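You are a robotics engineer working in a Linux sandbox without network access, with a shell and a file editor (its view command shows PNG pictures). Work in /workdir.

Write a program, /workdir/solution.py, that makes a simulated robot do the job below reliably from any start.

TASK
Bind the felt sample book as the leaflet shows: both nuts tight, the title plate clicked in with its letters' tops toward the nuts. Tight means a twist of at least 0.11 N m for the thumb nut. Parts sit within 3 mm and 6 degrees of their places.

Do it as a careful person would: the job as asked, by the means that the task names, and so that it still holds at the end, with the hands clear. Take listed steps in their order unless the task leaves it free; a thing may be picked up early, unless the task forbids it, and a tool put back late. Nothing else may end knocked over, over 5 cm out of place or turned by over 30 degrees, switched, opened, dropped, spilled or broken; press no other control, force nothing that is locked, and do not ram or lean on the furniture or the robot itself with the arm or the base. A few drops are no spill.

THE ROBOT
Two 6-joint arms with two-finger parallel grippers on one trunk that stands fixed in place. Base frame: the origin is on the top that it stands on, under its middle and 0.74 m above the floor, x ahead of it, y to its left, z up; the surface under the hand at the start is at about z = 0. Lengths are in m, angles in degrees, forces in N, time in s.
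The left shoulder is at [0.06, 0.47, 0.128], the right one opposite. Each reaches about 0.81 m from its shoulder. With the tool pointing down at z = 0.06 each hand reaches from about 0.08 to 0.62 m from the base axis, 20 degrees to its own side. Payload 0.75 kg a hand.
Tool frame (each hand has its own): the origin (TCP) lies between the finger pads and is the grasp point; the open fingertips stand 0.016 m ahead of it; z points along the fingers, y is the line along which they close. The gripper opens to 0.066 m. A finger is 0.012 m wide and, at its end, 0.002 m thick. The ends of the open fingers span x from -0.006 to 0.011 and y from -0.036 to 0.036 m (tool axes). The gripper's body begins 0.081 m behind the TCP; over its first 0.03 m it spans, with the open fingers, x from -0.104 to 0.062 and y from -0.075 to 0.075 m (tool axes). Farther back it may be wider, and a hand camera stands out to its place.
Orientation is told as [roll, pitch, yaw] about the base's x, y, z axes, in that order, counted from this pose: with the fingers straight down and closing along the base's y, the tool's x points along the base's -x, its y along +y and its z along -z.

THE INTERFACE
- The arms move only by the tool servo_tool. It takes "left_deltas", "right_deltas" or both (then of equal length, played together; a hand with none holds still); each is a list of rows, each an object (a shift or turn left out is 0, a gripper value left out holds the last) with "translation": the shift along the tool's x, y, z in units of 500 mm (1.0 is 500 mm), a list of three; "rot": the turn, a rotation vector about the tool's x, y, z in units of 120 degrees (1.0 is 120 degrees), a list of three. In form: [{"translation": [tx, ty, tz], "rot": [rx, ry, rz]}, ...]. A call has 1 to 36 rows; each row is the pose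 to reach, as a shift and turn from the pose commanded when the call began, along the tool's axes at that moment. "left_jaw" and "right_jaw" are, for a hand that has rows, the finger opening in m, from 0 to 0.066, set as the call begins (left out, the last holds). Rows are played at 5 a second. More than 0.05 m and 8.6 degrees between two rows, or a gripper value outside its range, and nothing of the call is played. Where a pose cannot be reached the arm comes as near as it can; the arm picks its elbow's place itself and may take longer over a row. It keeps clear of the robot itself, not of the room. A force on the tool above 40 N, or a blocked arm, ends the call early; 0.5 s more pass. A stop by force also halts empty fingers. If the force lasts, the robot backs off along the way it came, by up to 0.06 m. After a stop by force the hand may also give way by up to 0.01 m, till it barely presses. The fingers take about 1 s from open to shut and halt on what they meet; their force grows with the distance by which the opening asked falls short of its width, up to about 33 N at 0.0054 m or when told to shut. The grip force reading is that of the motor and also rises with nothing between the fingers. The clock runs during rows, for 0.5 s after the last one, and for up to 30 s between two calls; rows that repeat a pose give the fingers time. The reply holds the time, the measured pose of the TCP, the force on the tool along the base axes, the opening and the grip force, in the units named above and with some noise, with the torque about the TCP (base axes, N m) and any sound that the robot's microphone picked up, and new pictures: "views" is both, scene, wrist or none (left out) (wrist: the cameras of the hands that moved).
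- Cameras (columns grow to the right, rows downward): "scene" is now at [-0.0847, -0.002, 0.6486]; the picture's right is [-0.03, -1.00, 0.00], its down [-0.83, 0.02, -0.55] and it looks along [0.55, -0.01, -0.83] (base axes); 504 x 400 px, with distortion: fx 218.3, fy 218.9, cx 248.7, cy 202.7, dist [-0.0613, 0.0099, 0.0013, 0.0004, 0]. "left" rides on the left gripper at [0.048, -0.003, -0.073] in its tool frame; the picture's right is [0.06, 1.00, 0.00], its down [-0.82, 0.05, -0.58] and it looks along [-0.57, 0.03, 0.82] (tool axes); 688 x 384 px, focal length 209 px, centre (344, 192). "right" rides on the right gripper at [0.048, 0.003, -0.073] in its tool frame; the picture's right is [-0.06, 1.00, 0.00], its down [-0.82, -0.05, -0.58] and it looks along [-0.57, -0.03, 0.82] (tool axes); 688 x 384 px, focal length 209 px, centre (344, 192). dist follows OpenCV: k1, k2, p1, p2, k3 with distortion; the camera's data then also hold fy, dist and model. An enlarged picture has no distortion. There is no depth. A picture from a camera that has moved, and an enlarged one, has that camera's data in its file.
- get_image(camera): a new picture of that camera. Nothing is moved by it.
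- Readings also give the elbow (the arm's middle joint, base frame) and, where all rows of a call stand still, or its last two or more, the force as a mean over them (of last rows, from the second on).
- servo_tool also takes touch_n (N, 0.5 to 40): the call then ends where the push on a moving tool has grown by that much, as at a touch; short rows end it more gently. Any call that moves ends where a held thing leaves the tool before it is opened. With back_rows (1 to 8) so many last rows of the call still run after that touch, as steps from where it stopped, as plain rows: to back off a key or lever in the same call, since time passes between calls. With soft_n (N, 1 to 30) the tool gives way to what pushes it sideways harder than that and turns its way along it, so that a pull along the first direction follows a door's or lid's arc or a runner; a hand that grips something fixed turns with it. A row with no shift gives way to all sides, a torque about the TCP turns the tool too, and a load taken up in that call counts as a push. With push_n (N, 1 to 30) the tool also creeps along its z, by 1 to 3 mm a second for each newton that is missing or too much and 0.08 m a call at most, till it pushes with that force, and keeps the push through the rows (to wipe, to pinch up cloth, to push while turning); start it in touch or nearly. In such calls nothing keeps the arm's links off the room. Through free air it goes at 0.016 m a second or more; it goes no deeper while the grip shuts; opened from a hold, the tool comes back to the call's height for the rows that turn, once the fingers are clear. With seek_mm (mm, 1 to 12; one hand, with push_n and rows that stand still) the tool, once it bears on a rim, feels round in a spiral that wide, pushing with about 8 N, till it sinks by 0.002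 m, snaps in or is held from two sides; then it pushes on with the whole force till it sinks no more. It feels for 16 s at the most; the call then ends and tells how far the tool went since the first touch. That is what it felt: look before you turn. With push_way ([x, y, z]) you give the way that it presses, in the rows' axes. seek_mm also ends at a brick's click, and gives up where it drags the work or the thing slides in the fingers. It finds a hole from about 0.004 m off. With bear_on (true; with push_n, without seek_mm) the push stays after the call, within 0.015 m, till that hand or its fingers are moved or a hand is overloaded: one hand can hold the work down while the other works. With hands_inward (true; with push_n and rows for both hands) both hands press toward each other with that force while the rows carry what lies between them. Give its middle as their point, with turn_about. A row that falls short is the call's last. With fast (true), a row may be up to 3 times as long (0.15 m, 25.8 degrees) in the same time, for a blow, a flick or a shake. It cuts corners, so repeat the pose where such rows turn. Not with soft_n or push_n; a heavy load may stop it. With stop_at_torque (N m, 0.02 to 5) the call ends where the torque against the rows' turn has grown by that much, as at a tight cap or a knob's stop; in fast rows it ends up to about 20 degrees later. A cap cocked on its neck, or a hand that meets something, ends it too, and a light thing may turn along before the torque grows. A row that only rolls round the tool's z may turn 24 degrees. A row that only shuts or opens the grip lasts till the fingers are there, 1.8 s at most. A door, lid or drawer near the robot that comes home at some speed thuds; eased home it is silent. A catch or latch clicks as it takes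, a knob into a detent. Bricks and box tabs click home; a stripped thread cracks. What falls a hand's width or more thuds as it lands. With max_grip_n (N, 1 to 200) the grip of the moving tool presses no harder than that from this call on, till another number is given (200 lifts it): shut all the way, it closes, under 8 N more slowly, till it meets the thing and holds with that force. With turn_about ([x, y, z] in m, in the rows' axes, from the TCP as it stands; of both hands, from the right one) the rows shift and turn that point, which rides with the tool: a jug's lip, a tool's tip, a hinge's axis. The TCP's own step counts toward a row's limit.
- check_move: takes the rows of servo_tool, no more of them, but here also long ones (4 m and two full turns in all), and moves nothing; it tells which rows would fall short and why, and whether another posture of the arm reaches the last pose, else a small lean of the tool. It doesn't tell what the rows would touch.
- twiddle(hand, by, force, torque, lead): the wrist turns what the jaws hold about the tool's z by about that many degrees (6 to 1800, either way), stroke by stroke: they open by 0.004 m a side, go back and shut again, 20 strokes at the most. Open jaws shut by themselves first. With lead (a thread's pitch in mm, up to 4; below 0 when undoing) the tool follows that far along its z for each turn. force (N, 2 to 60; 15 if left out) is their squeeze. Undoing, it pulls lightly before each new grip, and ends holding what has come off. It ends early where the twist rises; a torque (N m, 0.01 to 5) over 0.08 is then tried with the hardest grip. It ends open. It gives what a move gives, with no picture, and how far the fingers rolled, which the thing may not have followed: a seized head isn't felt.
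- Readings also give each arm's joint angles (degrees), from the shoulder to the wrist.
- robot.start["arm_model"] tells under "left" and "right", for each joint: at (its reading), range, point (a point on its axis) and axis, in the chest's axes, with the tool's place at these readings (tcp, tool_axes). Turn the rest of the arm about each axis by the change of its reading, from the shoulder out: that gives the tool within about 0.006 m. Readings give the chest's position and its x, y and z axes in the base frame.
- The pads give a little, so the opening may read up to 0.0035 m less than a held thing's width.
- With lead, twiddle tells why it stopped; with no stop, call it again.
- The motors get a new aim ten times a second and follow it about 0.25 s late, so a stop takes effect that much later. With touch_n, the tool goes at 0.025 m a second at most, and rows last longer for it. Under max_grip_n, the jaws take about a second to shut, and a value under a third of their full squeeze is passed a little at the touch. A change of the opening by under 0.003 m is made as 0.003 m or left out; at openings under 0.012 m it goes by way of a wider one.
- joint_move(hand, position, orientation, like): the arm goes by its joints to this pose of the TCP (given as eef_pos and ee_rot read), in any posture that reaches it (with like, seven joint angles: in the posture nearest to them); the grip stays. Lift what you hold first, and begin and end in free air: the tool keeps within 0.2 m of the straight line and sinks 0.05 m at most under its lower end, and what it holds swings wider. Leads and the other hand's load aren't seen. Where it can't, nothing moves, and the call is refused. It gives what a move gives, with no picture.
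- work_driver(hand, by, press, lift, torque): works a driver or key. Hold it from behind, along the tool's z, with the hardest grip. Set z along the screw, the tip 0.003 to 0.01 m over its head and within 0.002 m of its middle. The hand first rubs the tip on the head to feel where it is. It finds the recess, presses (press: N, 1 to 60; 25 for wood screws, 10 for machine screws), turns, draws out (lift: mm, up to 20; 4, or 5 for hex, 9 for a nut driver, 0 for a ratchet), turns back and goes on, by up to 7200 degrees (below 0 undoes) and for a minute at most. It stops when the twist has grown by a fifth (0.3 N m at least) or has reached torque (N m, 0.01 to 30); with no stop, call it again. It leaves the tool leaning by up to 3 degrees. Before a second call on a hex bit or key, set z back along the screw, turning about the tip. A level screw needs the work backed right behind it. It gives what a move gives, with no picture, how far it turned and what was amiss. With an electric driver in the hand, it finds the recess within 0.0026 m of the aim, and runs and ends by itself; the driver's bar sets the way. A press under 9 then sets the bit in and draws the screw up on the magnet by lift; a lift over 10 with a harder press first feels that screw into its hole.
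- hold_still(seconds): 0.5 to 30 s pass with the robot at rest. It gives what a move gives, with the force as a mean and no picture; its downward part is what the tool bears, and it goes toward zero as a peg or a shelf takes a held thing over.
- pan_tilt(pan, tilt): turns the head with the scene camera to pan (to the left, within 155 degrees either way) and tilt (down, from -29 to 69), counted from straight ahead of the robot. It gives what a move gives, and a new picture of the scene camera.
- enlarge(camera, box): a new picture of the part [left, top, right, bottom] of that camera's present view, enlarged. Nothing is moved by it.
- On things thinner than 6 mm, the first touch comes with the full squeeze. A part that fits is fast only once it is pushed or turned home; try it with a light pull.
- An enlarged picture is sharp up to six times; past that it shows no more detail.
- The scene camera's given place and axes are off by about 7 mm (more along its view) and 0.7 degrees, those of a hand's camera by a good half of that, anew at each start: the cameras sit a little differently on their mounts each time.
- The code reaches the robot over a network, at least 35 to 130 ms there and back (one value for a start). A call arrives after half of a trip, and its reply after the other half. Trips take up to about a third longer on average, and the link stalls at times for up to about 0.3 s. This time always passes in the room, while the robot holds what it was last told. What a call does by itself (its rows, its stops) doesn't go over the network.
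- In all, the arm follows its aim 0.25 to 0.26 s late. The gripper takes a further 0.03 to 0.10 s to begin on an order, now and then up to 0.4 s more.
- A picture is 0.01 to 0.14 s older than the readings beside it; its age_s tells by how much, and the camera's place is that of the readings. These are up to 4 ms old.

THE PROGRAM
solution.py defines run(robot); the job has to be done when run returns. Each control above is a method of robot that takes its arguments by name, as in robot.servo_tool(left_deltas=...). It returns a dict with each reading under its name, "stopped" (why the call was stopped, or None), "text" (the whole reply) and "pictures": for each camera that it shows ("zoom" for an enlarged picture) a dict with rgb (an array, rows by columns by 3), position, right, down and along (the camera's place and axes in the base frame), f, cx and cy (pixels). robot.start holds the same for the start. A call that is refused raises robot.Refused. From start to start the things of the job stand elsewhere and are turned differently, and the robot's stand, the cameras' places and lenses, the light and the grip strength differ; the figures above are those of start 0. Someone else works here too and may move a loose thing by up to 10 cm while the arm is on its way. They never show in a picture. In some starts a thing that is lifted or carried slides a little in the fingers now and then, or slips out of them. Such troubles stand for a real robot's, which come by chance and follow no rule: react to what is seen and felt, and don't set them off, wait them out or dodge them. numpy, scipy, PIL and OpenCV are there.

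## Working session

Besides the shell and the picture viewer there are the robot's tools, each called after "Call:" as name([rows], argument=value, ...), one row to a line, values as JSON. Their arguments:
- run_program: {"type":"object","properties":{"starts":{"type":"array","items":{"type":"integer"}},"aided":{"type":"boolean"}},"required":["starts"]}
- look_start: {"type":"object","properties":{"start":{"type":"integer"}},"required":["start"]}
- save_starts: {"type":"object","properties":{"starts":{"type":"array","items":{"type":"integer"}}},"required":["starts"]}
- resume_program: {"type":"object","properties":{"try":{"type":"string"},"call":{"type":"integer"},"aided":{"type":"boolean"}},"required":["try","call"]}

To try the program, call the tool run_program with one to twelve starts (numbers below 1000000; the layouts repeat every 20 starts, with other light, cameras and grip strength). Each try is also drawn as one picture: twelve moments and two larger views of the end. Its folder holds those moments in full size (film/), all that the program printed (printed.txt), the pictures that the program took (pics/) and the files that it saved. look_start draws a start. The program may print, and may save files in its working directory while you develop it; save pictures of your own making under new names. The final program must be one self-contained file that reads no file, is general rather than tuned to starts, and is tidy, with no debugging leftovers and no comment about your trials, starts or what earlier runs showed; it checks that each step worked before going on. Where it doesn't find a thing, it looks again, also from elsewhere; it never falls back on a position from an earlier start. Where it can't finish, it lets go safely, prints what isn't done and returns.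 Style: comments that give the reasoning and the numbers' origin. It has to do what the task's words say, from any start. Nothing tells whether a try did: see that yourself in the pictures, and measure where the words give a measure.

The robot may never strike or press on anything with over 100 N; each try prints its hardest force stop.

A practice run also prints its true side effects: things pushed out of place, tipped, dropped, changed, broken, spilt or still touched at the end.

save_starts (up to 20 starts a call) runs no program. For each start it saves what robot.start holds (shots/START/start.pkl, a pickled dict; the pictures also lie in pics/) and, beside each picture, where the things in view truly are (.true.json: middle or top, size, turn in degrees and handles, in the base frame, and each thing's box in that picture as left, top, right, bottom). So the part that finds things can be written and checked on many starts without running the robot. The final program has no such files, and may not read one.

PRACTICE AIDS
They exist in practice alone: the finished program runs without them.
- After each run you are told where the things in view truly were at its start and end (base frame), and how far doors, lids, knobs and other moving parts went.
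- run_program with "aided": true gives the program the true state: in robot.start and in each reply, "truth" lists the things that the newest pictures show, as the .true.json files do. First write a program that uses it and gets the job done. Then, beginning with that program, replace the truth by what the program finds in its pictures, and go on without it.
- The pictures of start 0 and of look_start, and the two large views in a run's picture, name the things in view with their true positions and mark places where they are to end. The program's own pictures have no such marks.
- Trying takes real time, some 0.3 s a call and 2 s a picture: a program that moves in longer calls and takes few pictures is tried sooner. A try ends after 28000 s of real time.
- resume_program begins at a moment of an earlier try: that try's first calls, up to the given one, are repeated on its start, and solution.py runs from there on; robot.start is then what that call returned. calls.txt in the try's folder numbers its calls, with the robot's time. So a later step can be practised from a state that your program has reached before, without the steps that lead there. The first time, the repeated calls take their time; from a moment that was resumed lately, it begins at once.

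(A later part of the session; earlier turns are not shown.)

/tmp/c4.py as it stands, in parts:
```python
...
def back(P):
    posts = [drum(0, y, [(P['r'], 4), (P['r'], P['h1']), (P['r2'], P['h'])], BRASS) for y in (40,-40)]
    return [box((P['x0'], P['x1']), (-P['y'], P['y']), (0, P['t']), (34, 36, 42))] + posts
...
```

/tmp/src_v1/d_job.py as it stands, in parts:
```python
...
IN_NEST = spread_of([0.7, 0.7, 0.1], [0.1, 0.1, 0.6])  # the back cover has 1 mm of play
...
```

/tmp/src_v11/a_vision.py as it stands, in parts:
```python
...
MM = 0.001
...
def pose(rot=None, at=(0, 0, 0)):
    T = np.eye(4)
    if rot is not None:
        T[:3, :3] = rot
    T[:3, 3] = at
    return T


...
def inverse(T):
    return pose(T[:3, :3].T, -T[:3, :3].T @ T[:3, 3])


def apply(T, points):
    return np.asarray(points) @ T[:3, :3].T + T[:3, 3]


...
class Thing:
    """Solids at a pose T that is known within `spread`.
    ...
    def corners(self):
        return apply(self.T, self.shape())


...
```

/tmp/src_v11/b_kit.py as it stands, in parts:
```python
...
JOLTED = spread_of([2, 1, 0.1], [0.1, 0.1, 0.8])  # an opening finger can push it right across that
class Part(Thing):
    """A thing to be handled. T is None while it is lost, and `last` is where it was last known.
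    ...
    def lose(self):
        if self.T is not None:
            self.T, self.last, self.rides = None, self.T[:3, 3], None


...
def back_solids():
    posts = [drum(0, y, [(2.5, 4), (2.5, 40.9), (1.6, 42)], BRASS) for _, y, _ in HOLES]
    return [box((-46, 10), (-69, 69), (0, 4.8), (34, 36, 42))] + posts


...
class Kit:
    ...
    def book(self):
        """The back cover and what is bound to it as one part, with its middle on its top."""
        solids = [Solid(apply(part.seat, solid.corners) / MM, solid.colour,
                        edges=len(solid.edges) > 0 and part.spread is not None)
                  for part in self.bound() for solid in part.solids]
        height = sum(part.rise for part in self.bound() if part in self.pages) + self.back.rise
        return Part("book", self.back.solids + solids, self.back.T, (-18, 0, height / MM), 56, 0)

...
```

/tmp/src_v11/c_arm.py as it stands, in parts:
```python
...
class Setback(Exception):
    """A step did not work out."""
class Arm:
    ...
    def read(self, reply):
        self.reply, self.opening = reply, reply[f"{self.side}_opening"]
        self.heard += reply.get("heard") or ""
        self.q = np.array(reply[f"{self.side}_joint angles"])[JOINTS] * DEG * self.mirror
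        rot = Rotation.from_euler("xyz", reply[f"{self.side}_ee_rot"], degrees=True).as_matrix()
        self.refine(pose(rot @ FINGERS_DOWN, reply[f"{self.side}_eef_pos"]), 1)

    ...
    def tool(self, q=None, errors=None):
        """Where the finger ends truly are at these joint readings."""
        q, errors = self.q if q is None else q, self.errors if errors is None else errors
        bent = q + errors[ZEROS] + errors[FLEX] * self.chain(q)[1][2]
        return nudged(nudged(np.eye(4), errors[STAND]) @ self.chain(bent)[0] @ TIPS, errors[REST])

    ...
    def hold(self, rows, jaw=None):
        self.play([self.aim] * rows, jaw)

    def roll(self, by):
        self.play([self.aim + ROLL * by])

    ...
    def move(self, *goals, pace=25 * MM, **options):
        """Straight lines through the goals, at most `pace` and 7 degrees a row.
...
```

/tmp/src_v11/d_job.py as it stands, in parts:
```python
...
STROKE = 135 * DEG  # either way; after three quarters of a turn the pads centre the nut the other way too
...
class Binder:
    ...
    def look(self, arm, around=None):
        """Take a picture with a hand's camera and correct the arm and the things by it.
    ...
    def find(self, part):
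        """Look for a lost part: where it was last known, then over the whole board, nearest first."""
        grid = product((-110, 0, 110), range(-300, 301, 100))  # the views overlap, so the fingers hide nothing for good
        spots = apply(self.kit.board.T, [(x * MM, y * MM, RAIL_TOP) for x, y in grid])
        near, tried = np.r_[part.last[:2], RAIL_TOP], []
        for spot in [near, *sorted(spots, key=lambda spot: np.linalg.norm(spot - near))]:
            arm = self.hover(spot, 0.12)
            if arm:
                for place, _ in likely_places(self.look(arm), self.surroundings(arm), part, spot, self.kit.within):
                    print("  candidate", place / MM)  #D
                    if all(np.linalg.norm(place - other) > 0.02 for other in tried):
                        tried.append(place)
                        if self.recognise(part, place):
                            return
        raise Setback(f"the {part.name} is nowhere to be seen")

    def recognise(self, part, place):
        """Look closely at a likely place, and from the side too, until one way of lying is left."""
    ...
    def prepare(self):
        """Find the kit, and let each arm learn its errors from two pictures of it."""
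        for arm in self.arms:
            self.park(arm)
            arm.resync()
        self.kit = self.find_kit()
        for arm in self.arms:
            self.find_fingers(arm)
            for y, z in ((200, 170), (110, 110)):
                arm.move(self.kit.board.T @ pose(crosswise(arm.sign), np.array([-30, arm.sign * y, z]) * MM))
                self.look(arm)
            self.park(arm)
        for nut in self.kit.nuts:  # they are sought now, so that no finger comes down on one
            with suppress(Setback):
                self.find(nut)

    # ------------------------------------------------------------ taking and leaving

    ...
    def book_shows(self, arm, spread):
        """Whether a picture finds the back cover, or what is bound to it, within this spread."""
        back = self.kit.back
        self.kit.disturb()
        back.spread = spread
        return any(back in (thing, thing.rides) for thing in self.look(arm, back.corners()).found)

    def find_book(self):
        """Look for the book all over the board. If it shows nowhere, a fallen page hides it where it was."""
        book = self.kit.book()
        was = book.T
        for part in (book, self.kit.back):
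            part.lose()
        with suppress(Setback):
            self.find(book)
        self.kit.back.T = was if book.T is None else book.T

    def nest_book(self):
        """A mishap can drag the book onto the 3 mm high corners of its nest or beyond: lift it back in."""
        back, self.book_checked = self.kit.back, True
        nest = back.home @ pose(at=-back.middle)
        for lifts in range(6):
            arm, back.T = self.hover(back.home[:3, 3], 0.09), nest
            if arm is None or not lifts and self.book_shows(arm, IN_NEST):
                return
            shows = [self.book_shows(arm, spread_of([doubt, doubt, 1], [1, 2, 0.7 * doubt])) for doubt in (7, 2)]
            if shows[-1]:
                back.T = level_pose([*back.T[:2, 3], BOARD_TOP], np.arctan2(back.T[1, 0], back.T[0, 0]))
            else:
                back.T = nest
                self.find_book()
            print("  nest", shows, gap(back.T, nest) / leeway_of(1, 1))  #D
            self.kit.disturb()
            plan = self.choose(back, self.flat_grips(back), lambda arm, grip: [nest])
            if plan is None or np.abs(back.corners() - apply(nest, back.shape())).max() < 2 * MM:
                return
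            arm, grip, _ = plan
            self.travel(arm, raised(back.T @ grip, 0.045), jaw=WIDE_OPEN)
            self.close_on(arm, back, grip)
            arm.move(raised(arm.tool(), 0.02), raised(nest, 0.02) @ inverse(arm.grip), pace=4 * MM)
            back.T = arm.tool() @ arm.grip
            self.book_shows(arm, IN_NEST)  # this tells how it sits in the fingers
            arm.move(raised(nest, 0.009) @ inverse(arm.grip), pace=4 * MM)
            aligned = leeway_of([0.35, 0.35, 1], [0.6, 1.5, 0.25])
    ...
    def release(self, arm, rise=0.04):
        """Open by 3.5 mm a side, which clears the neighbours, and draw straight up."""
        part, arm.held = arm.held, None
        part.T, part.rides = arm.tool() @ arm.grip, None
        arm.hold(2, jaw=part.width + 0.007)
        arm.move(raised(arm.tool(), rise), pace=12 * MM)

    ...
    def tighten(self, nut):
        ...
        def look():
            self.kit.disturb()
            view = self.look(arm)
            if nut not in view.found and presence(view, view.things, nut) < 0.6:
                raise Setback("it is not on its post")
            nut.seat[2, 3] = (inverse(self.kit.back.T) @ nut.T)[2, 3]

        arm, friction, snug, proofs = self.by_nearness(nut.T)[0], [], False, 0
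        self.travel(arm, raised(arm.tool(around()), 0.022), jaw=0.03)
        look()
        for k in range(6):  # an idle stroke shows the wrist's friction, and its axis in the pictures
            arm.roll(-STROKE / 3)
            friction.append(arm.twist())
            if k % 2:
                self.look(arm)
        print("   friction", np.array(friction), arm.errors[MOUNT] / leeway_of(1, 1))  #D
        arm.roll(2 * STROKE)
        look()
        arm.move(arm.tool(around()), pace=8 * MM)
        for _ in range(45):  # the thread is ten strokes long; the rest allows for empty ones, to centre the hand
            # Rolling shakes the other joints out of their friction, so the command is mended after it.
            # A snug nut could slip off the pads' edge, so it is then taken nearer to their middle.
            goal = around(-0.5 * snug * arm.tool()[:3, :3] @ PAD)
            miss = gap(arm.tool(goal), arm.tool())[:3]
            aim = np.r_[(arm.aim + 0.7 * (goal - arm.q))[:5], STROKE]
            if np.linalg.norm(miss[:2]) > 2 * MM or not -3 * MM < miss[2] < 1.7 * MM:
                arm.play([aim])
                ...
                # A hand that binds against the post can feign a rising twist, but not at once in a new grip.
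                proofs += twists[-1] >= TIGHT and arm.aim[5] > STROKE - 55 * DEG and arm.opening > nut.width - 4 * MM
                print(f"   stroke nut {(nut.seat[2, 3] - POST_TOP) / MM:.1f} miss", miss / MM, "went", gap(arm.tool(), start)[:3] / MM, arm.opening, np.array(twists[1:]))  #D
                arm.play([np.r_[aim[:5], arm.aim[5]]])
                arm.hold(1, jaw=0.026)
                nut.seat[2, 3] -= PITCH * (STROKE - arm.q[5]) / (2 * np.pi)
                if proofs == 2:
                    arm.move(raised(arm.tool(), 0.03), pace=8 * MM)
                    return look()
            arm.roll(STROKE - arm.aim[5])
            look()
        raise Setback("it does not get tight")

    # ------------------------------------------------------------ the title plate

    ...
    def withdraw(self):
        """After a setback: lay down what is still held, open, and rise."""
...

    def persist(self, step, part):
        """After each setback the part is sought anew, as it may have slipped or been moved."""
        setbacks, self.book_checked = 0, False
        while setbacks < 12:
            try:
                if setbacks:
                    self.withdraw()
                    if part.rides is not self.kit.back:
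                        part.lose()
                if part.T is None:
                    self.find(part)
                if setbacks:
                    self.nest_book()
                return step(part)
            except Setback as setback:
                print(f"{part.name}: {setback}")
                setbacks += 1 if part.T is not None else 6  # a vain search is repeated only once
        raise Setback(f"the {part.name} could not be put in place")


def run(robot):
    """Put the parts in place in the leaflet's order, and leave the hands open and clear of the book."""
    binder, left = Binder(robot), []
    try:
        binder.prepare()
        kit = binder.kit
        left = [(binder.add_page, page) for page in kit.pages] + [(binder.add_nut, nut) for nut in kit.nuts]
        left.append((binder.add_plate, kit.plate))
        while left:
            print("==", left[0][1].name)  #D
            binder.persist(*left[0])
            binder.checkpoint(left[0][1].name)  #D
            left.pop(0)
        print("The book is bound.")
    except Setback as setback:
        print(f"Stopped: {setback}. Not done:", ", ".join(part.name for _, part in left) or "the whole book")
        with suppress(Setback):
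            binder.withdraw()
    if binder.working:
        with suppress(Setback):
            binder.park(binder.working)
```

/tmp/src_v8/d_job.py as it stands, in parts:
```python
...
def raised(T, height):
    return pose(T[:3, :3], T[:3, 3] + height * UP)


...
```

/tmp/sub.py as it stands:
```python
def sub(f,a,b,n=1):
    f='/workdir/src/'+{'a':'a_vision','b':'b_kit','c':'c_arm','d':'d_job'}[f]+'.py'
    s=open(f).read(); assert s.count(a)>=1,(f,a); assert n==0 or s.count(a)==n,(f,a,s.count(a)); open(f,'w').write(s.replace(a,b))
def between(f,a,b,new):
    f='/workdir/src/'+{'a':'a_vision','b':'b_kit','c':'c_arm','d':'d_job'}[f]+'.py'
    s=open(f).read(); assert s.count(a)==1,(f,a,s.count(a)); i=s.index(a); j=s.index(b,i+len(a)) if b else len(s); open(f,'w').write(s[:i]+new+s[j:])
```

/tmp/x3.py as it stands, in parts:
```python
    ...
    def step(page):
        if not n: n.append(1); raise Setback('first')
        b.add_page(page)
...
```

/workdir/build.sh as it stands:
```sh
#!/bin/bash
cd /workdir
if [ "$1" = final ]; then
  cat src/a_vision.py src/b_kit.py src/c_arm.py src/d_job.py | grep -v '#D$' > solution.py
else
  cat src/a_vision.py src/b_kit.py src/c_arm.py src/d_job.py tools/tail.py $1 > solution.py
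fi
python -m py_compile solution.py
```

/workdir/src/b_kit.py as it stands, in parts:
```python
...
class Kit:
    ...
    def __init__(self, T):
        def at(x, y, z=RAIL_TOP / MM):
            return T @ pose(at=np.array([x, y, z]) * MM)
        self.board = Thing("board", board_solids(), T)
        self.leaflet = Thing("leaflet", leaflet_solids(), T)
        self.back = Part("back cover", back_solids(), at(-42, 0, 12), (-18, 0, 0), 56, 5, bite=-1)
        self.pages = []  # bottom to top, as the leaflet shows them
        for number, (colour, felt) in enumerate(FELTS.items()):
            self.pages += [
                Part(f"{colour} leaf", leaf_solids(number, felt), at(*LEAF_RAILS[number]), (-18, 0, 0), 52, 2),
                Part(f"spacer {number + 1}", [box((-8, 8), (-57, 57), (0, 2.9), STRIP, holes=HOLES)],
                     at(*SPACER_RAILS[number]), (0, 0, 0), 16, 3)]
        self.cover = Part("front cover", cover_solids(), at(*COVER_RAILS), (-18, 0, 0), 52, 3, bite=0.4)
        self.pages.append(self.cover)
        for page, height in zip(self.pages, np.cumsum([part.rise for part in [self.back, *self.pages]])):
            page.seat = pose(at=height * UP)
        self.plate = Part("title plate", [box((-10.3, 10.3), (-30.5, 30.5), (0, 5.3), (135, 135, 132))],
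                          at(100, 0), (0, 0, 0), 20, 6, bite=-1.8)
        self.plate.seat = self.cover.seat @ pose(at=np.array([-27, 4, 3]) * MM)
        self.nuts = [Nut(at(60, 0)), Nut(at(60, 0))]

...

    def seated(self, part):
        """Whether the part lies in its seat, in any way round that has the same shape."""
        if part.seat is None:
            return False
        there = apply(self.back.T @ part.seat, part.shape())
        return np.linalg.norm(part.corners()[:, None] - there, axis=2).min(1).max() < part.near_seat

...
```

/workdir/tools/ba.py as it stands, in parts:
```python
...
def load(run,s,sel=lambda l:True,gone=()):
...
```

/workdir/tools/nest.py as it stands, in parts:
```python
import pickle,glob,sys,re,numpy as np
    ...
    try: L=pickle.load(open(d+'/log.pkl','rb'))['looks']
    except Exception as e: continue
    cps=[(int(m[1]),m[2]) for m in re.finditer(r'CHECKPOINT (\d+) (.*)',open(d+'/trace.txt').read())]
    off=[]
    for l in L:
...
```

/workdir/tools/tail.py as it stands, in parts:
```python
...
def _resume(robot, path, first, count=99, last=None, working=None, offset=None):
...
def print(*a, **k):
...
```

```bash
cd /workdir && sed -i "s/    except Exception as e: continue/    except Exception as e: continue\n    if not glob.glob(d+'\/trace.txt'): continue/" tools/nest.py; python tools/nest.py '04*' '05*'  2>&1 | tail -70
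```

```text
/047_start70 [] after cover max -1.0
/048_start70 [2.1 1.2 0.8] after cover max -1.0
049_start104 [1.2 1.4 1.6 2.5 1.3 1.1 0.6 0.5 0.9 2.2 1.5 3.  1.4 0.6 1.5 1.3] after cover max 3.0
049_start105 [0.9 0.9 1.2 1.3 0.9 0.7 0.7 0.6 0.9 0.5 0.6 1.1 0.9 1.1 1.  1. ] after cover max 1.5
049_start106 [1.1 0.9 1.4 0.8 1.1 0.7 1.  1.1 0.7 0.7 1.  1.8 0.9] after cover max 8.2
049_start107 [1.  0.9 0.8 0.9 0.9 0.9 0.7 0.7 0.9 2.  1.  0.9 1.  1.  0.9 0.9] after cover max 1.3
049_start108 [0.7 0.9 1.1 0.9 0.8 1.2 0.8 0.6 0.6 0.7 0.8 0.8 1.1 1.5 1.1 0.8] after cover max 1.9
049_start109 [0.7 1.  1.2 0.9 0.9 1.2 1.  1.8 1.3 0.5 0.4 0.9 0.7 0.7 0.3 0.6] after cover max 1.7
049_start110 [1.2 0.7 0.5 1.  1.5 1.8 1.1 1.3 0.7 1.8 1.  0.8 1.6] after cover max 2.1
049_start111 [1.3 1.  1.  1.1 1.  0.8 1.  0.6 0.7 0.7 0.9 1.6 0.5 4.3 7.  6.2] after cover max 7.3
049_start112 [0.8 1.2 1.4 0.9 0.9 0.8 0.7 0.6 1.  1.4 1.4 1.  0.9] after cover max 1.4
049_start119 [0.7 1.  1.5 1.4 1.3 0.7 0.9 0.6 0.9 1.4 0.8 1.3 0.6 1.1 1.  1.2] after cover max 2.5
050_start121 [1.  0.9 1.5 0.9 1.5 1.4 1.  0.7 0.7 1.3 1.7 2.  0.6 0.8 1.8 1.1] after cover max 2.2
050_start123 [1.1 1.  1.3 1.  1.3 0.9 0.7 0.5 0.6 0.7 0.9 1.  1.1 1.2 0.9 1. ] after cover max 1.3
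050_start130 [1.  0.7 1.2 0.8 1.  1.2 1.  0.5 0.8 0.5 1.  1.  0.8 1.  0.8 0.8] after cover max 1.6
050_start133 [1.  1.3 1.6 1.9 1.3 2.5 1.1 1.8 1.9 1.9 0.8 1.3 1.5 2.1 1.7 1.6] after cover max 2.8
050_start136 [1.1 0.6 0.6 0.4 1.  0.7 0.5 0.5 0.4 0.9 0.5 0.9 1.1 1.9 0.8 1. ] after cover max 1.9
050_start140 [1.2 0.5 0.5 0.4 0.4 0.4 1.  1.2 0.9 0.8 0.7 0.8 1.2 2.  1.2 0.9] after cover max 2.0
050_start146 [1.4 1.9 1.9 1.2 0.7 1.4 1.2 0.8 0.9 1.2 0.8 0.5 1.  0.9 0.9 0.8] after cover max 1.3
050_start152 [0.9 1.4 1.2 2.3 1.1 0.8 0.8 0.4 0.4 1.1 0.2 1.2 0.8 1.5 1.4 1.6] after cover max 2.1
051_start121 [] after cover max -1.0
051_start123 [] after cover max -1.0
051_start130 [] after cover max -1.0
051_start133 [] after cover max -1.0
051_start136 [] after cover max -1.0
051_start140 [] after cover max -1.0
051_start146 [] after cover max -1.0
051_start152 [] after cover max -1.0
052_start121 [] after cover max -1.0
052_start123 [] after cover max -1.0
052_start130 [] after cover max -1.0
052_start133 [] after cover max -1.0
052_start136 [] after cover max -1.0
052_start140 [] after cover max -1.0
052_start146 [] after cover max -1.0
052_start152 [] after cover max -1.0
053_start121 [] after cover max -1.0
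053_start123 [] after cover max -1.0
053_start133 [] after cover max -1.0
053_start136 [] after cover max -1.0
053_start140 [] after cover max -1.0
053_start146 [] after cover max -1.0
054_start104 [] after cover max -1.0
054_start105 [] after cover max -1.0
054_start123 [] after cover max -1.0
054_start130 [] after cover max -1.0
054_start146 [] after cover max -1.0
054_start152 [] after cover max -1.0
055_start104 [] after cover max -1.0
055_start106 [] after cover max -1.0
055_start123 [] after cover max -1.0
055_start146 [] after cover max -1.0
056_start200 [0.9 1.  1.1 1.  1.5 1.4 1.1 1.3 1.1 0.8 0.9 0.8 1.2 1.5 1.2 1.5] after cover max 1.5
056_start201 [0.7 1.  1.3 1.  1.2 1.1 0.9 1.5 0.9 1.7 1.  1.2 0.9 0.7 0.6 1.2 0.9] after cover max 1.8
056_start202 [1.4 0.9 1.  1.  1.4 2.2 1.  1.  0.5 0.8 0.4 0.9 0.9 0.8 0.9 0.9] after cover max 1.7
056_start203 [1.2 1.2 1.  0.9 1.7 1.2 0.9 0.8 1.1 0.4 1.  0.9 0.9 2.5 1.2 0.7] after cover max 2.5
056_start204 [1.1 0.9 1.3 1.  1.6 0.8 0.9 0.7 1.  1.5 1.3 0.8 1.5 0.9 1.3 0.8] after cover max 2.7
056_start205 [1.  0.7 0.8 0.9 1.2 0.9 0.7 0.6 1.  1.2 1.1 1.1 0.8 0.9 0.9 1.2] after cover max 1.3
056_start206 [1.1 0.9 1.  1.4 0.9 0.8 0.7 0.7 1.  1.  1.  1.2 0.8 0.8 0.8 1.1] after cover max 1.6
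056_start207 [0.4 0.8 1.  0.6 1.  0.7 0.6 1.5 0.7 0.6 0.8 0.8 0.8 0.7 1.  1.4] after cover max 1.5
056_start208 [0.6 1.  1.3 1.1 0.9 1.3 1.1 1.2 1.  1.5 1.1 1.9 1.2 1.5 1.5 1.1] after cover max 2.1
056_start209 [1.  0.8 1.5 0.9 1.1 0.8 1.  0.7 0.9 0.6 1.2 0.9 0.9 0.6 1.  1.3] after cover max 1.3
058_start217 [1.1 0.8 1.  0.8 1.  0.8 0.8 1.  1.  0.8 1.1 1.2 0.8 1.1 0.7 1.2] after cover max 1.3
```

```bash
cd /workdir && cat > tools/jolt.py <<'EOF'
import pickle,glob,sys,re,numpy as np,collections
np.set_printoptions(suppress=True,precision=1,linewidth=220)
exec(''.join(open(f'/workdir/src/{n}.py').read() for n in ('a_vision','b_kit')))
shape=Thing('',back_solids(),np.eye(4)).shape()
R=collections.defaultdict(list)
for d in sorted(sum([glob.glob(f'/workdir/runs/{p}_*') for p in sys.argv[1:]],[])):
    if not glob.glob(d+'/trace.txt') or not glob.glob(d+'/log.pkl'): continue
    L=pickle.load(open(d+'/log.pkl','rb'))['looks']
    lines=open(d+'/trace.txt').read().split('\n'); name=None
    for i,l in enumerate(lines):
        if l.startswith('=='): name=l[3:]
        if l.startswith('  lies') and ('spacer' in name or 'leaf' in name or 'cover' in name):
            j=i-1; ns=[]
            while lines[j].startswith('  look'): ns.append(int(lines[j].split()[1])); j-=1
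            h=re.search(r'\[(.*?)\]',lines[j])
            if not h or not lines[j].split()[0] in('down','ledge'): continue
            z=float(h[1].split()[2])
            a,b=L[ns[-1]-1]['things']['back cover'],L[ns[0]]['things']['back cover']
            R[name].append((len(ns),np.abs(apply(a,shape)-apply(b,shape)).max()*1e3,(b[0,3]-a[0,3])*1e3,z))
for k,v in R.items():
    v=np.array(v); print(k.ljust(12),len(v),'two looks',(v[:,0]>1).sum(),'moved',np.percentile(v[:,1],[50,90,100]),'dx',np.percentile(v[:,2],[0,10,50,90,100]),'z',np.percentile(v[:,3],[0,10,50,90,100]))
EOF
python tools/jolt.py 049 050 056 058
```

```text
green leaf   29 two looks 0 moved [0.6 0.9 1. ] dx [-0.8 -0.7  0.1  0.6  0.6] z [-18.7 -16.6 -14.1 -13.4 -12.7]
spacer 1     29 two looks 0 moved [1.2 1.7 2.5] dx [-1.5 -1.3 -0.8  0.1  0.3] z [-33.2 -16.6 -14.1 -12.8 -12.2]
blue leaf    29 two looks 0 moved [0.8 1.1 1.6] dx [-1.2 -0.5  0.3  0.6  1.4] z [-17.1 -16.5 -14.9 -13.2 -12.4]
spacer 2     29 two looks 1 moved [0.7 1.3 1.7] dx [-1.3 -0.9  0.2  0.7  1.3] z [-26.1 -17.6 -14.6 -13.4 -12.2]
red leaf     29 two looks 0 moved [0.4 0.8 1. ] dx [-0.9 -0.5 -0.   0.6  0.8] z [-26.6 -22.4 -14.9 -13.4 -12.1]
spacer 3     29 two looks 1 moved [0.6 1.3 1.8] dx [-1.6 -0.7  0.   0.7  1. ] z [-23.3 -21.2 -15.2 -13.4 -12.9]
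yellow leaf  29 two looks 0 moved [0.5 0.8 1. ] dx [-0.7 -0.3  0.2  0.5  0.7] z [-21.2 -20.3 -17.3 -13.3 -12.3]
spacer 4     29 two looks 4 moved [0.7 1.4 1.7] dx [-1.5 -1.  -0.   0.8  1. ] z [-18.9 -18.3 -16.5 -12.6 -12.1]
pink leaf    29 two looks 0 moved [0.4 0.6 0.8] dx [-0.7 -0.3 -0.   0.3  0.6] z [-16.6 -16.2 -14.1 -12.7 -12.2]
spacer 5     29 two looks 2 moved [1.  1.5 1.9] dx [-1.3 -1.  -0.1  0.6  1.1] z [-15.3 -14.9 -14.  -12.8 -12. ]
front cover  29 two looks 0 moved [0.2 0.4 0.6] dx [-0.1 -0.1  0.1  0.3  0.4] z [-13.6 -13.  -12.2 -11.5 -11.4]
```

```bash
cd /workdir && cat > /tmp/t4.py <<'EOF'
exec(open('/tmp/sub.py').read())
sub('b', '''        self.pages = []  # bottom to top''', '''        self.nest = self.back.T
        self.pages = []  # bottom to top''')
sub('b', '''        self.cover = Part("front cover"''', '''        self.spacers = self.pages[1::2]
        self.cover = Part("front cover"''')
sub('b', '''    def seated(self, part):
''', '''    def nested(self):
        """Whether the book is in its nest, allowing for the play there and for the pictures' error."""
        return np.abs(self.back.corners() - apply(self.nest, self.back.shape())).max() < 2.5 * MM

    def seated(self, part):
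''')
sub('d', '''        """Whether a picture finds the back cover, or what is bound to it, within this spread."""
''', '''        """Whether a picture finds the book within this spread. A nut is round, and doesn't tell how it is turned."""
''')
sub('d', '''        return any(back in (thing, thing.rides) for thing in self.look(arm, back.corners()).found)
''', '''        found = self.look(arm, back.corners()).found
        return any(back in (thing, thing.rides) for thing in found if thing not in self.kit.nuts)
''')
sub('d', '''        back, self.book_checked = self.kit.back, True
        nest = back.home @ pose(at=-back.middle)
''', '''        back, nest, self.book_checked = self.kit.back, self.kit.nest, True
''')
sub('d', '''not lifts and self.book_shows(arm, IN_NEST):
''', '''not lifts and self.book_shows(arm, IN_NEST) and self.kit.nested():
''')
sub('d', '''            if plan is None or np.abs(back.corners() - apply(nest, back.shape())).max() < 2 * MM:
''', '''            if plan is None or self.kit.nested():
''')
sub('d', '''        """Open by 3.5 mm a side, which clears the neighbours, and draw straight up."""
        part, arm.held = arm.held, None
        part.T, part.rides = arm.tool() @ arm.grip, None
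''', '''        """Open by 3.5 mm a side, more than the hand strays as it rises, and draw straight up."""
        part, arm.held = arm.held, None
        part.T, part.rides = arm.tool() @ arm.grip, None
        if part in self.kit.spacers:  # so much would push the felt that stands 3 mm beside it: get above that first
            arm.hold(2, jaw=part.width + 0.002)
            arm.move(raised(arm.tool(), 0.005), touching=True)
''')
sub('d', '''            nut.seat[2, 3] = (inverse(self.kit.back.T) @ nut.T)[2, 3]

''', '''            nut.seat[2, 3] = (inverse(self.kit.back.T) @ nut.T)[2, 3]
            return view

        def check_book():
            """Only the nest keeps the book from turning with the nut."""
            if not ((self.kit.cover in look().found or self.book_shows(arm, JOLTED)) and self.kit.nested()):
                raise Setback("the book has left its nest")

''')
sub('d', '''        arm.roll(2 * STROKE)
        look()
''', '''        arm.roll(2 * STROKE)
        check_book()
''')
sub('d', '''                    return look()
            arm.roll(STROKE - arm.aim[5])
            look()
''', '''                    look()
                    return
            arm.roll(STROKE - arm.aim[5])
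            check_book()
''')
between('d', '''    def persist(self, step, part):
''', '''

def run(robot):''', '''    def persist(self, step, part):
        """After each setback the part is sought anew, as it may have slipped or been moved, and the book is checked."""
        self.book_checked = False
        for setbacks in range(12):
            try:
                if setbacks:
                    self.withdraw()
                    if part.rides is not self.kit.back:
                        part.lose()
                found = part.T is not None or self.find(part)
                if setbacks or not found or not self.kit.nested():
                    self.nest_book()
                if not (found or self.find(part)):  # a stray book may have hidden it
                    break
                return step(part)
            except Setback as setback:
                print(f"{part.name}: {setback}")
        raise Setback(f"the {part.name} " + ("is nowhere to be seen" if part.T is None else "does not go in place"))
''')
sub('d', '''                        if self.recognise(part, place):
                            return
        raise Setback(f"the {part.name} is nowhere to be seen")
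''', '''                        if self.recognise(part, place):
                            return True
        return False
''')
sub('d', '''        with suppress(Setback):
            self.find(book)
        self.kit.back.T = was if book.T is None else book.T
''', '''        try:
            self.find(book)
        finally:
            self.kit.back.T = was if book.T is None else book.T
''')
EOF
python /tmp/t4.py; grep -n "self.find(" src/d_job.py; ./build.sh; awk 'length>120 {print FILENAME": "FNR": "length}' src/*.py | head -20; grep -n "find(" tools/movebook.py tools/sabotage.py; cat tools/movebook.py
```

```text
226:                self.find(nut)
393:            self.find(book)
794:                found = part.T is not None or self.find(part)
797:                if not (found or self.find(part)):  # a stray book may have hidden it
src/d_job.py: 194: 122
src/d_job.py: 341: 121
src/d_job.py: 373: 145
src/d_job.py: 454: 131
src/d_job.py: 696: 174
src/d_job.py: 765: 140
def _run(robot):
    R = np.random.default_rng(int(robot.start["pictures"]["scene"]["rgb"].sum()))
    b = Binder(robot); b.prepare()
    n = int(R.choice([0, 0, 1, 2, 3]))
    for p in b.kit.pages[:n]:
        print("==", p.name); b.persist(b.add_page, p)
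    back = b.kit.back; nest = back.home @ pose(at=-back.middle)
    for _ in range(50):
        step = np.r_[R.uniform(-30, 66) * MM, R.uniform(-40, 40) * MM, 0.003, 0, 0, R.uniform(-20, 20) * DEG]
        there = nudged(nest, step)
        moved = Thing("x", back.solids, there)
        if np.linalg.norm(step[:2]) > 0.025 and all(clearance(moved, t) > -1e-4 for t in b.kit.things() if back not in (t, t.rides)):
            plan = b.choose(back, b.flat_grips(back), lambda arm, grip: [there])
            if plan: break
    arm, grip, _ = plan
    b.travel(arm, raised(back.T @ grip, 0.045), jaw=WIDE_OPEN); b.book_shows(arm, IN_NEST)
    b.close_on(arm, back, grip)
    above = there @ inverse(arm.grip)
    arm.move(raised(arm.tool(), 0.02), raised(above, 0.02), raised(above, 0.001), pace=4 * MM)
    b.release(arm)
    print("SABOTAGE after", n, step / leeway_of(1, 1))
    back.T = nest; b.kit.disturb()
    for p in b.kit.pages[n:n + 2]:
        print("==", p.name); b.persist(b.add_page, p)
    b.park(b.working)
```

```bash
cd /workdir && cat > /tmp/x.py <<'EOF'
def _run(robot):
    _resume(robot, '058_start217/state0366.pkl', 11, working='right')
EOF
./build.sh /tmp/x.py
```

```text
(no output)
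```

Call:
resume_program(try="057_start217", call=477)

```text
start 217: the program ran to its end; ended at 1133 s after 404 calls; force stops 0; side effects: none; picture: runs/060_start217/film.png
truly, at the start (base frame, m): green sample leaf middle [0.275, 0.114, 0.022], turned -90.0 degrees; spacer strip middle [0.275, 0.275, 0.022], turned -90.0 degrees; blue sample leaf middle [0.455, -0.236, 0.022], turned -90.0 degrees; spacer strip middle [0.365, 0.275, 0.022], turned -90.0 degrees; red sample leaf middle [0.455, 0.114, 0.022], turned -90.0 degrees; spacer strip middle [0.455, 0.275, 0.022], turned -90.0 degrees; yellow sample leaf middle [0.275, -0.236, 0.022], turned -90.0 degrees; spacer strip middle [0.275, -0.395, 0.022], turned -90.0 degrees; pink sample leaf middle [0.365, 0.114, 0.022], turned -90.0 degrees; spacer strip middle [0.365, -0.395, 0.022], turned -90.0 degrees; front cover middle [0.365, -0.231, 0.023], turned -90.0 degrees; thumb nut middle [0.432, -0.141, 0.019], turned 155.0 degrees; thumb nut middle [0.422, -0.062, 0.019], turned 122.0 degrees; title plate middle [0.465, -0.06, 0.023], turned -90.0 degrees; back cover middle [0.305, -0.06, 0.033], turned -90.0 degrees; sample book kit board middle [0.365, -0.06, 0.01], turned -90.0 degrees
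truly, at the end (base frame, m): green sample leaf middle [0.304, -0.061, 0.019], turned -90.0 degrees; blue sample leaf middle [0.304, -0.061, 0.024], turned -90.0 degrees; red sample leaf middle [0.304, -0.061, 0.029], turned -90.0 degrees; yellow sample leaf middle [0.305, -0.061, 0.034], turned -90.0 degrees; pink sample leaf middle [0.304, -0.061, 0.039], turned -90.0 degrees; front cover middle [0.304, -0.056, 0.044], turned -90.0 degrees; thumb nut middle [0.322, -0.101, 0.051], turned 138.0 degrees; thumb nut middle [0.322, -0.021, 0.051], turned 98.0 degrees; title plate middle [0.295, -0.056, 0.048], turned -90.0 degrees; back cover middle [0.304, -0.061, 0.033], turned -90.0 degrees; sample book kit board middle [0.365, -0.06, 0.01], turned -90.0 degrees
thumb nut: it does not lie in its seat
thumb nut: it is not where it was
real 694 cpu 64
```

```bash
cd /workdir && head -90 runs/060_start217/trace.txt | cut -c1-200
```

```text
== thumb nut
  look 0 call 369 right blur 3.1 met 0.11 of 784 back cover:6/153 thumb nut:9/176 thumb nut:0/0
  look 1 call 370 right blur 1.7 met 0.16 of 627 back cover:3/43 thumb nut:12/171 thumb nut:0/0
  lies False 0.49 [-0.04 -0.17  1.16  0.32 -0.08  0.02]
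thumb nut: it does not lie in its seat
  look 2 call 375 right blur 0.9 met 0.94 of 472 back cover:1/11 thumb nut:14/14
  candidate [ 319.62 -103.57   20.  ]
  look 3 call 377 right blur 2.3 met 0.65 of 433 back cover:0/41 thumb nut:0/0
  ways [(21, 118), (19, 120), (18, 97), (16, 98), (8, 44), (7, 51), (6, 48), (5, 89)] [ 319.84 -102.99   27.69]
  look 4 call 379 right blur 3.0 met 0.80 of 483 back cover:26/75 thumb nut:37/42
  ways [(55, 0), (39, 0), (34, 61)] [ 316.32 -108.63   50.19]
  look 5 call 381 right blur 2.7 met 0.79 of 465 back cover:10/40 thumb nut:43/52
  ways [(76, 0)] [ 313.73 -107.35   50.39]
  look 6 call 383 right blur 1.6 met 0.42 of 605 back cover:12/76 thumb nut:50/97 thumb nut:0/0
  look 7 call 384 right blur 0.8 met 0.82 of 630 back cover:27/74 thumb nut:52/95 thumb nut:0/0
  look 8 call 385 right blur 0.7 met 0.79 of 560 back cover:23/66 thumb nut:55/88 thumb nut:0/0
  nest [True, True] [-6.41 -3.57  0.    0.    0.   -5.88]
  shut 0.0551 [ -18.12    2.91    3.22 1000.  ]
  look 9 call 394 right blur 0.9 met 0.73 of 485 back cover:1/20 thumb nut:0/0 thumb nut:37/59
  look 10 call 403 right blur 1.6 met 0.77 of 540 back cover:10/11 thumb nut:6/102 thumb nut:0/0
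  look 11 call 404 right blur 0.8 met 0.77 of 547 back cover:13/14 thumb nut:5/102 thumb nut:0/0
  nest [True, True] [ 0.91 -0.72  0.    0.    0.    0.04]
  look 12 call 406 right blur 0.7 met 0.83 of 444 back cover:30/39 thumb nut:2/56 thumb nut:0/0
thumb nut: it is not where it was
  look 13 call 411 right blur 0.7 met 0.92 of 481 back cover:7/30 thumb nut:17/17
  candidate [338.11 -97.89  20.  ]
  look 14 call 413 right blur 2.2 met 0.74 of 385 back cover:4/35 thumb nut:0/0
  ways [(24, 0), (14, 104), (14, 100), (14, 117), (11, 0), (8, 44), (8, 47), (8, 146)] [ 325.41 -108.68   50.43]
  look 15 call 415 right blur 2.9 met 0.89 of 482 back cover:11/30 thumb nut:45/50
  ways [(74, 1), (65, 0)] [ 325.18 -108.54   50.17]
  look 16 call 417 right blur 1.6 met 0.88 of 595 back cover:48/76 thumb nut:70/98 thumb nut:0/0
  look 17 call 418 right blur 0.7 met 0.85 of 594 back cover:30/75 thumb nut:68/98 thumb nut:0/0
  lies True 0.83 [-0.03 -0.11  1.77  0.23 -0.23  0.01]
CHECKPOINT 418 nut on
  look 18 call 420 right blur 0.9 met 0.94 of 366 back cover:40/43 thumb nut:54/57 thumb nut:0/0
  look 19 call 423 right blur 0.5 met 0.98 of 484 back cover:30/31 thumb nut:49/53 thumb nut:34/34
  look 20 call 426 right blur 0.5 met 0.91 of 363 back cover:7/7 thumb nut:40/53 thumb nut:17/17
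  look 21 call 429 right blur 0.4 met 0.94 of 523 back cover:8/27 thumb nut:36/45 thumb nut:55/55
   friction [-0.02  0.02  0.01  0.03 -0.   -0.01] [-0.41 -0.25  0.11  0.11 -0.12  0.02]
  look 22 call 431 right blur 0.3 met 0.93 of 368 back cover:39/41 thumb nut:51/55 thumb nut:0/0
   stroke nut -4.5 miss [0.3  0.24 1.02] went [-0.93 -0.66 -0.78] 0.0158 [ 0.    0.03  0.06  0.03 -0.    0.03  0.03  0.02  0.01]
  look 23 call 446 right blur 0.5 met 0.85 of 344 back cover:30/30 thumb nut:56/64 thumb nut:0/0
   stroke nut -4.8 miss [-1.62  0.47  0.31] went [-1.18  0.2  -0.2 ] 0.0158 [-0.05 -0.04  0.07  0.    0.04  0.    0.03  0.05  0.03  0.05  0.03  0.01]
  look 24 call 463 right blur 0.4 met 0.84 of 346 back cover:28/34 thumb nut:55/68 thumb nut:0/0
   stroke nut -5.3 miss [ 0.19  0.59 -0.75] went [ 0.95  0.48 -0.71] 0.0169 [-0.03  0.04  0.06  0.02  0.   -0.    0.01 -0.01 -0.03]
  look 25 call 477 right blur 0.4 met 0.91 of 342 back cover:32/32 thumb nut:53/63 thumb nut:0/0
   stroke nut -6.4 miss [ 0.16 -0.82 -1.41] went [ 0.41 -1.18 -0.78] 0.0169 [ 0.02 -0.   -0.01  0.02  0.02 -0.05 -0.02 -0.01  0.01]
  look 26 call 491 right blur 0.3 met 0.88 of 371 back cover:48/50 thumb nut:49/67 thumb nut:0/0
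   stroke nut -6.7 miss [-0.81  1.07 -1.6 ] went [-0.41  0.07 -0.59] 0.0168 [ 0.02 -0.01  0.02  0.    0.02 -0.02 -0.01  0.01 -0.02]
  look 27 call 505 right blur 0.3 met 0.85 of 368 back cover:45/51 thumb nut:50/64 thumb nut:0/0
   stroke nut -7.5 miss [-0.46  0.27 -1.88] went [ 0.01  0.2  -0.8 ] 0.0167 [ 0.01  0.05  0.01  0.01 -0.04  0.04  0.02 -0.01  0.01]
  look 28 call 519 right blur 0.3 met 0.87 of 379 back cover:44/53 thumb nut:54/65 thumb nut:0/0
   stroke nut -8.0 miss [ 0.36  0.44 -1.34] went [ 1.78 -0.84 -0.58] 0.0165 [-0.02 -0.01 -0.01  0.02 -0.04  0.03  0.03  0.02 -0.01]
  look 29 call 533 right blur 0.3 met 0.86 of 370 back cover:49/50 thumb nut:52/65 thumb nut:0/0
   stroke nut -8.7 miss [ 0.09  0.42 -0.62] went [ 0.62 -0.87 -0.78] 0.0163 [ 0.    0.02 -0.   -0.01  0.05  0.04  0.04  0.12  0.16  0.22]
  look 30 call 548 right blur 0.3 met 0.84 of 376 back cover:47/51 thumb nut:54/67 thumb nut:0/0
   stroke nut -9.2 miss [-0.52 -0.87 -0.3 ] went [-1.28  0.94 -0.39] 0.0159 [0.08 0.03 0.16 0.25]
  look 31 call 557 right blur 0.3 met 0.84 of 373 back cover:42/49 thumb nut:55/68 thumb nut:0/0
   stroke nut -9.0 miss [-1.02 -1.23  0.17] went [-0.54  0.11 -0.4 ] 0.0169 [0.17]
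  look 32 call 563 right blur 0.6 met 0.92 of 336 back cover:35/37 thumb nut:46/49 thumb nut:0/0
CHECKPOINT 563 thumb nut
== thumb nut
  look 33 call 565 right blur 1.0 met 0.99 of 319 back cover:19/19 thumb nut:0/0 thumb nut:51/51
  shut 0.0162 [   2.42    2.35    4.37 1000.  ]
  look 34 call 570 right blur 0.7 met 0.99 of 392 back cover:3/3 thumb nut:0/0 thumb nut:45/45
  look 35 call 572 right blur 0.5 met 0.97 of 387 back cover:3/3 thumb nut:0/0 thumb nut:43/48
   back moved [ 0.09  0.08 -0.01  0.   -0.   -0.02] grip [ 0.03 -0.01 -0.2   0.16 -0.19 -0.01]
   beside [ 3.48 10.66  6.52 -0.15 -0.15  0.01] [-1.8, -3.4, -2.7]
   aligned [ 0.18  0.42  1.89 -0.25  0.2   3.97] [4.0, 7.1, 0.1]
   engaged [-0.32 -0.73 -3.65 -0.73  0.47  3.56] [-1.6, -2.6, -2.3]
  look 36 call 579 right blur 0.6 met 0.94 of 376 back cover:0/0 thumb nut:0/0 thumb nut:31/52
   back moved [-0.3  -0.04 -0.   -0.   -0.02  0.09] grip [-0.12  0.23 -0.48 -0.73 -2.12 -0.01]
   seen [-0.59 -0.39 -3.03  1.53  0.11  3.44] [-1.6, -2.6, -2.3]
  look 37 call 582 right blur 0.6 met 0.97 of 408 back cover:0/0 thumb nut:0/0 thumb nut:41/54
  lies True 0.81 [-0.01 -0.04  0.64  0.16 -0.08 -0.01]
CHECKPOINT 582 nut on
  look 38 call 584 right blur 0.6 met 0.93 of 380 back cover:31/33 thumb nut:12/19 thumb nut:47/51
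  look 39 call 587 right blur 0.4 met 0.97 of 489 back cover:22/26 thumb nut:0/0 thumb nut:39/49
  look 40 call 590 right blur 0.4 met 0.89 of 440 back cover:1/1 thumb nut:47/64 thumb nut:43/52
  look 41 call 593 right blur 0.3 met 0.94 of 436 back cover:9/10 thumb nut:22/30 thumb nut:37/48
   friction [ 0.01  0.    0.01 -0.01 -0.    0.02] [-0.43 -0.24  0.12  0.13 -0.13  0.01]
  look 42 call 595 right blur 0.3 met 0.92 of 379 back cover:32/34 thumb nut:19/25 thumb nut:42/47
   stroke nut -4.7 miss [ 1.52  0.73 -1.16] went [ 1.29 -1.08 -2.58] 0.016 [-0.    0.01  0.03  0.02  0.   -0.01  0.02  0.02  0.01]
  look 43 call 610 right blur 0.5 met 0.91 of 325 back cover:32/35 thumb nut:2/2 thumb nut:46/57
   stroke nut -5.1 miss [-1.56  0.01 -1.62] went [-1.49  0.35 -0.69] 0.0158 [ 0.01  0.02 -0.    0.01 -0.01  0.01  0.01  0.    0.03]
  look 44 call 624 right blur 0.4 met 0.89 of 352 back cover:34/43 thumb nut:4/5 thumb nut:45/56
   stroke nut -5.9 miss [ 0.06 -0.71 -2.32] went [ 0.05  0.01 -0.98] 0.0158 [0.01 0.01 0.   0.01 0.   0.04 0.02 0.03 0.04]
  look 45 call 638 right blur 0.4 met 0.91 of 344 back cover:34/37 thumb nut:4/4 thumb nut:46/61
   stroke nut -6.3 miss [-0.09  0.24 -1.93] went [ 0.32 -0.51 -0.7 ] 0.0158 [ 0.01 -0.01  0.05 -0.    0.01  0.04  0.03  0.04  0.03]
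  look 46 call 652 right blur 0.3 met 0.91 of 334 back cover:35/37 thumb nut:0/0 thumb nut:47/60
```

```bash
cd /workdir && cat > /tmp/x.py <<'EOF'
def _run(robot):
    _resume(robot, '058_start217/state0506.pkl', 12, working='right')
EOF
./build.sh /tmp/x.py
```

```text
(no output)
```

Call:
resume_program(try="057_start217", call=622)

```text
start 217: the program ran to its end; ended at 1217 s after 311 calls; force stops 0; side effects: none; picture: runs/061_start217/film.png
truly, at the start (base frame, m): green sample leaf middle [0.275, 0.114, 0.022], turned -90.0 degrees; spacer strip middle [0.275, 0.275, 0.022], turned -90.0 degrees; blue sample leaf middle [0.455, -0.236, 0.022], turned -90.0 degrees; spacer strip middle [0.365, 0.275, 0.022], turned -90.0 degrees; red sample leaf middle [0.455, 0.114, 0.022], turned -90.0 degrees; spacer strip middle [0.455, 0.275, 0.022], turned -90.0 degrees; yellow sample leaf middle [0.275, -0.236, 0.022], turned -90.0 degrees; spacer strip middle [0.275, -0.395, 0.022], turned -90.0 degrees; pink sample leaf middle [0.365, 0.114, 0.022], turned -90.0 degrees; spacer strip middle [0.365, -0.395, 0.022], turned -90.0 degrees; front cover middle [0.365, -0.231, 0.023], turned -90.0 degrees; thumb nut middle [0.432, -0.141, 0.019], turned 155.0 degrees; thumb nut middle [0.422, -0.062, 0.019], turned 122.0 degrees; title plate middle [0.465, -0.06, 0.023], turned -90.0 degrees; back cover middle [0.305, -0.06, 0.033], turned -90.0 degrees; sample book kit board middle [0.365, -0.06, 0.01], turned -90.0 degrees
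truly, at the end (base frame, m): green sample leaf middle [0.303, -0.061, 0.019], turned -90.0 degrees; blue sample leaf middle [0.304, -0.061, 0.024], turned -90.0 degrees; red sample leaf middle [0.304, -0.061, 0.029], turned -90.0 degrees; yellow sample leaf middle [0.305, -0.061, 0.034], turned -90.0 degrees; pink sample leaf middle [0.304, -0.061, 0.039], turned -91.0 degrees; front cover middle [0.305, -0.056, 0.044], turned -90.0 degrees; thumb nut middle [0.322, -0.1, 0.051], turned 143.0 degrees; thumb nut middle [0.322, -0.02, 0.051], turned 91.0 degrees; title plate middle [0.296, -0.056, 0.048], turned -91.0 degrees; back cover middle [0.304, -0.06, 0.033], turned -90.0 degrees; sample book kit board middle [0.365, -0.06, 0.01], turned -90.0 degrees
thumb nut: the fingers missed it
thumb nut: it is not where it was
real 552 cpu 66
```

```bash
cd /workdir && head -60 runs/061_start217/trace.txt | cut -c1-200
```

```text
== thumb nut
  look 0 call 510 right blur 1.0 met 0.65 of 334 back cover:0/27 thumb nut:0/0 thumb nut:35/53
  shut 0.0 [  -6.35   17.1    32.53 1000.  ]
thumb nut: the fingers missed it
  look 1 call 529 right blur 0.9 met 0.74 of 421 back cover:1/22 thumb nut:0/0
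  candidate [426.95 -67.71  20.  ]
  look 2 call 531 right blur 2.7 met 0.74 of 118 back cover:0/0 thumb nut:0/0
  ways [(26, 0), (19, 157), (18, 158)] [424.65 -69.65  13.17]
  look 3 call 533 right blur 2.9 met 0.86 of 292 back cover:0/0 thumb nut:0/27
  ways [(-19, 86), (-22, 96), (-22, 140), (-29, 136), (-30, 56), (-30, 50), (-33, 55), (-34, 53)] [402.63 -65.74  21.41]
  look 4 call 535 right blur 2.7 met 0.67 of 324 back cover:0/13 thumb nut:0/0
  ways [(56, 0), (41, 58), (35, 73), (28, 74), (26, 137), (23, 179), (22, 54), (22, 136)] [424.76 -70.12  12.98]
  look 5 call 537 right blur 2.7 met 0.69 of 456 back cover:0/0 thumb nut:1/69
  ways [(-20, 58), (-24, 142), (-26, 58), (-27, 140), (-28, 138), (-30, 86), (-31, 95), (-32, 107)] [419.31 -97.75  18.18]
  look 6 call 539 right blur 1.0 met 0.91 of 216 back cover:0/0 thumb nut:0/0
  candidate [425.75 -68.75  20.  ]
  look 7 call 541 right blur 0.8 met 0.63 of 536 back cover:3/31 thumb nut:6/44
  candidate [ 308.25 -109.25   20.  ]
  look 8 call 543 right blur 2.8 met 0.16 of 517 back cover:10/60 thumb nut:3/151
  ways [(49, 0), (33, 179), (21, 0), (17, 51), (15, 127)] [ 312.63 -110.32   46.15]
  look 9 call 545 right blur 2.9 met 0.28 of 463 back cover:4/53 thumb nut:4/68
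  ways [(85, 0), (54, 179)] [ 311.94 -110.49   46.17]
  look 10 call 547 right blur 2.5 met 0.37 of 525 back cover:4/64 thumb nut:6/68
  ways [(115, 0)] [ 312.97 -111.21   46.13]
  look 11 call 549 right blur 1.6 met 0.40 of 568 back cover:6/23 thumb nut:3/54 thumb nut:51/76
  look 12 call 550 right blur 0.8 met 0.37 of 660 back cover:2/73 thumb nut:0/87 thumb nut:63/90
  look 13 call 551 right blur 0.7 met 0.37 of 684 back cover:3/80 thumb nut:0/92 thumb nut:65/94
  look 14 call 553 right blur 0.7 met 0.99 of 380 thumb nut:45/45
  candidate [351.75 -82.25  20.  ]
  look 15 call 555 right blur 0.7 met 0.96 of 395 thumb nut:67/67
  ways [(210, 0), (205, 0), (193, 0)] [ 352.9  -103.43   12.35]
  nest [False, False] [ 28.9  -35.43   0.35  -0.05  -0.12 -79.86]
  shut 0.0551 [ -17.87    3.54    3.11 1000.  ]
  look 16 call 565 right blur 0.9 met 0.78 of 500 back cover:3/3 thumb nut:54/146 thumb nut:0/0
  look 17 call 577 right blur 1.5 met 0.78 of 605 back cover:16/58 thumb nut:52/56 thumb nut:2/78
  look 18 call 578 right blur 0.8 met 0.77 of 615 back cover:15/70 thumb nut:54/60 thumb nut:2/75
  nest [True, True] [-0.08 -0.26  0.    0.    0.    0.4 ]
  look 19 call 580 right blur 0.8 met 0.76 of 419 back cover:10/48 thumb nut:27/27 thumb nut:4/45
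thumb nut: it is not where it was
  look 20 call 585 right blur 0.7 met 0.95 of 466 back cover:13/29 thumb nut:30/35
  candidate [427.05 -67.7   20.  ]
  look 21 call 587 right blur 2.8 met 0.74 of 147 back cover:0/0 thumb nut:0/0
  ways [(113, 0)] [424.45 -69.7   13.31]
  look 22 call 589 right blur 1.5 met 0.83 of 583 back cover:12/71 thumb nut:65/93 thumb nut:0/0
  look 23 call 591 right blur 0.9 met 0.92 of 323 back cover:21/21 thumb nut:0/0 thumb nut:55/57
  shut 0.0164 [   2.37    2.82    4.27 1000.  ]
  look 24 call 603 right blur 0.8 met 0.98 of 388 back cover:3/3 thumb nut:0/0 thumb nut:43/48
   back moved [ 0.75 -0.13 -0.    0.01  0.   -0.15] grip [-0.77 -0.26  0.22  0.28 -1.23 -0.05]
   beside [ 4.82 11.78  5.23  0.61 -0.77  0.24] [-2.3, -3.5, -2.0]
   aligned [-0.18  0.1   2.69 -0.09  0.24  5.35] [-1.9, -2.4, -1.8]
   engaged [-0.18 -0.19 -1.88 -0.49  0.42  6.62] [-1.3, -1.6, -0.6]
   engaged [-0.27 -0.05 -3.55 -0.69  0.67  6.45] [-2.9, -2.5, -1.6]
  look 25 call 631 right blur 0.6 met 0.97 of 380 back cover:0/0 thumb nut:0/0 thumb nut:36/46
   back moved [ 0.28  0.35 -0.   -0.01 -0.02 -0.12] grip [-0.22  0.14 -0.46 -0.42 -2.44 -0.03]
   seen [-0.88 -0.28 -3.32  1.73 -0.14  6.58] [-2.9, -2.5, -1.6]
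  look 26 call 634 right blur 0.6 met 0.96 of 418 back cover:0/0 thumb nut:0/0 thumb nut:42/57
  lies True 0.84 [-0.06 -0.01  0.18  0.13 -0.09 -0.01]
CHECKPOINT 634 nut on
  look 27 call 636 right blur 0.6 met 0.92 of 378 back cover:26/31 thumb nut:12/21 thumb nut:48/51
  look 28 call 639 right blur 0.4 met 0.96 of 492 back cover:26/27 thumb nut:0/0 thumb nut:42/52
```

```bash
cd /workdir && ./build.sh; cp -r src /tmp/src_v12
```

```text
(no output)
```

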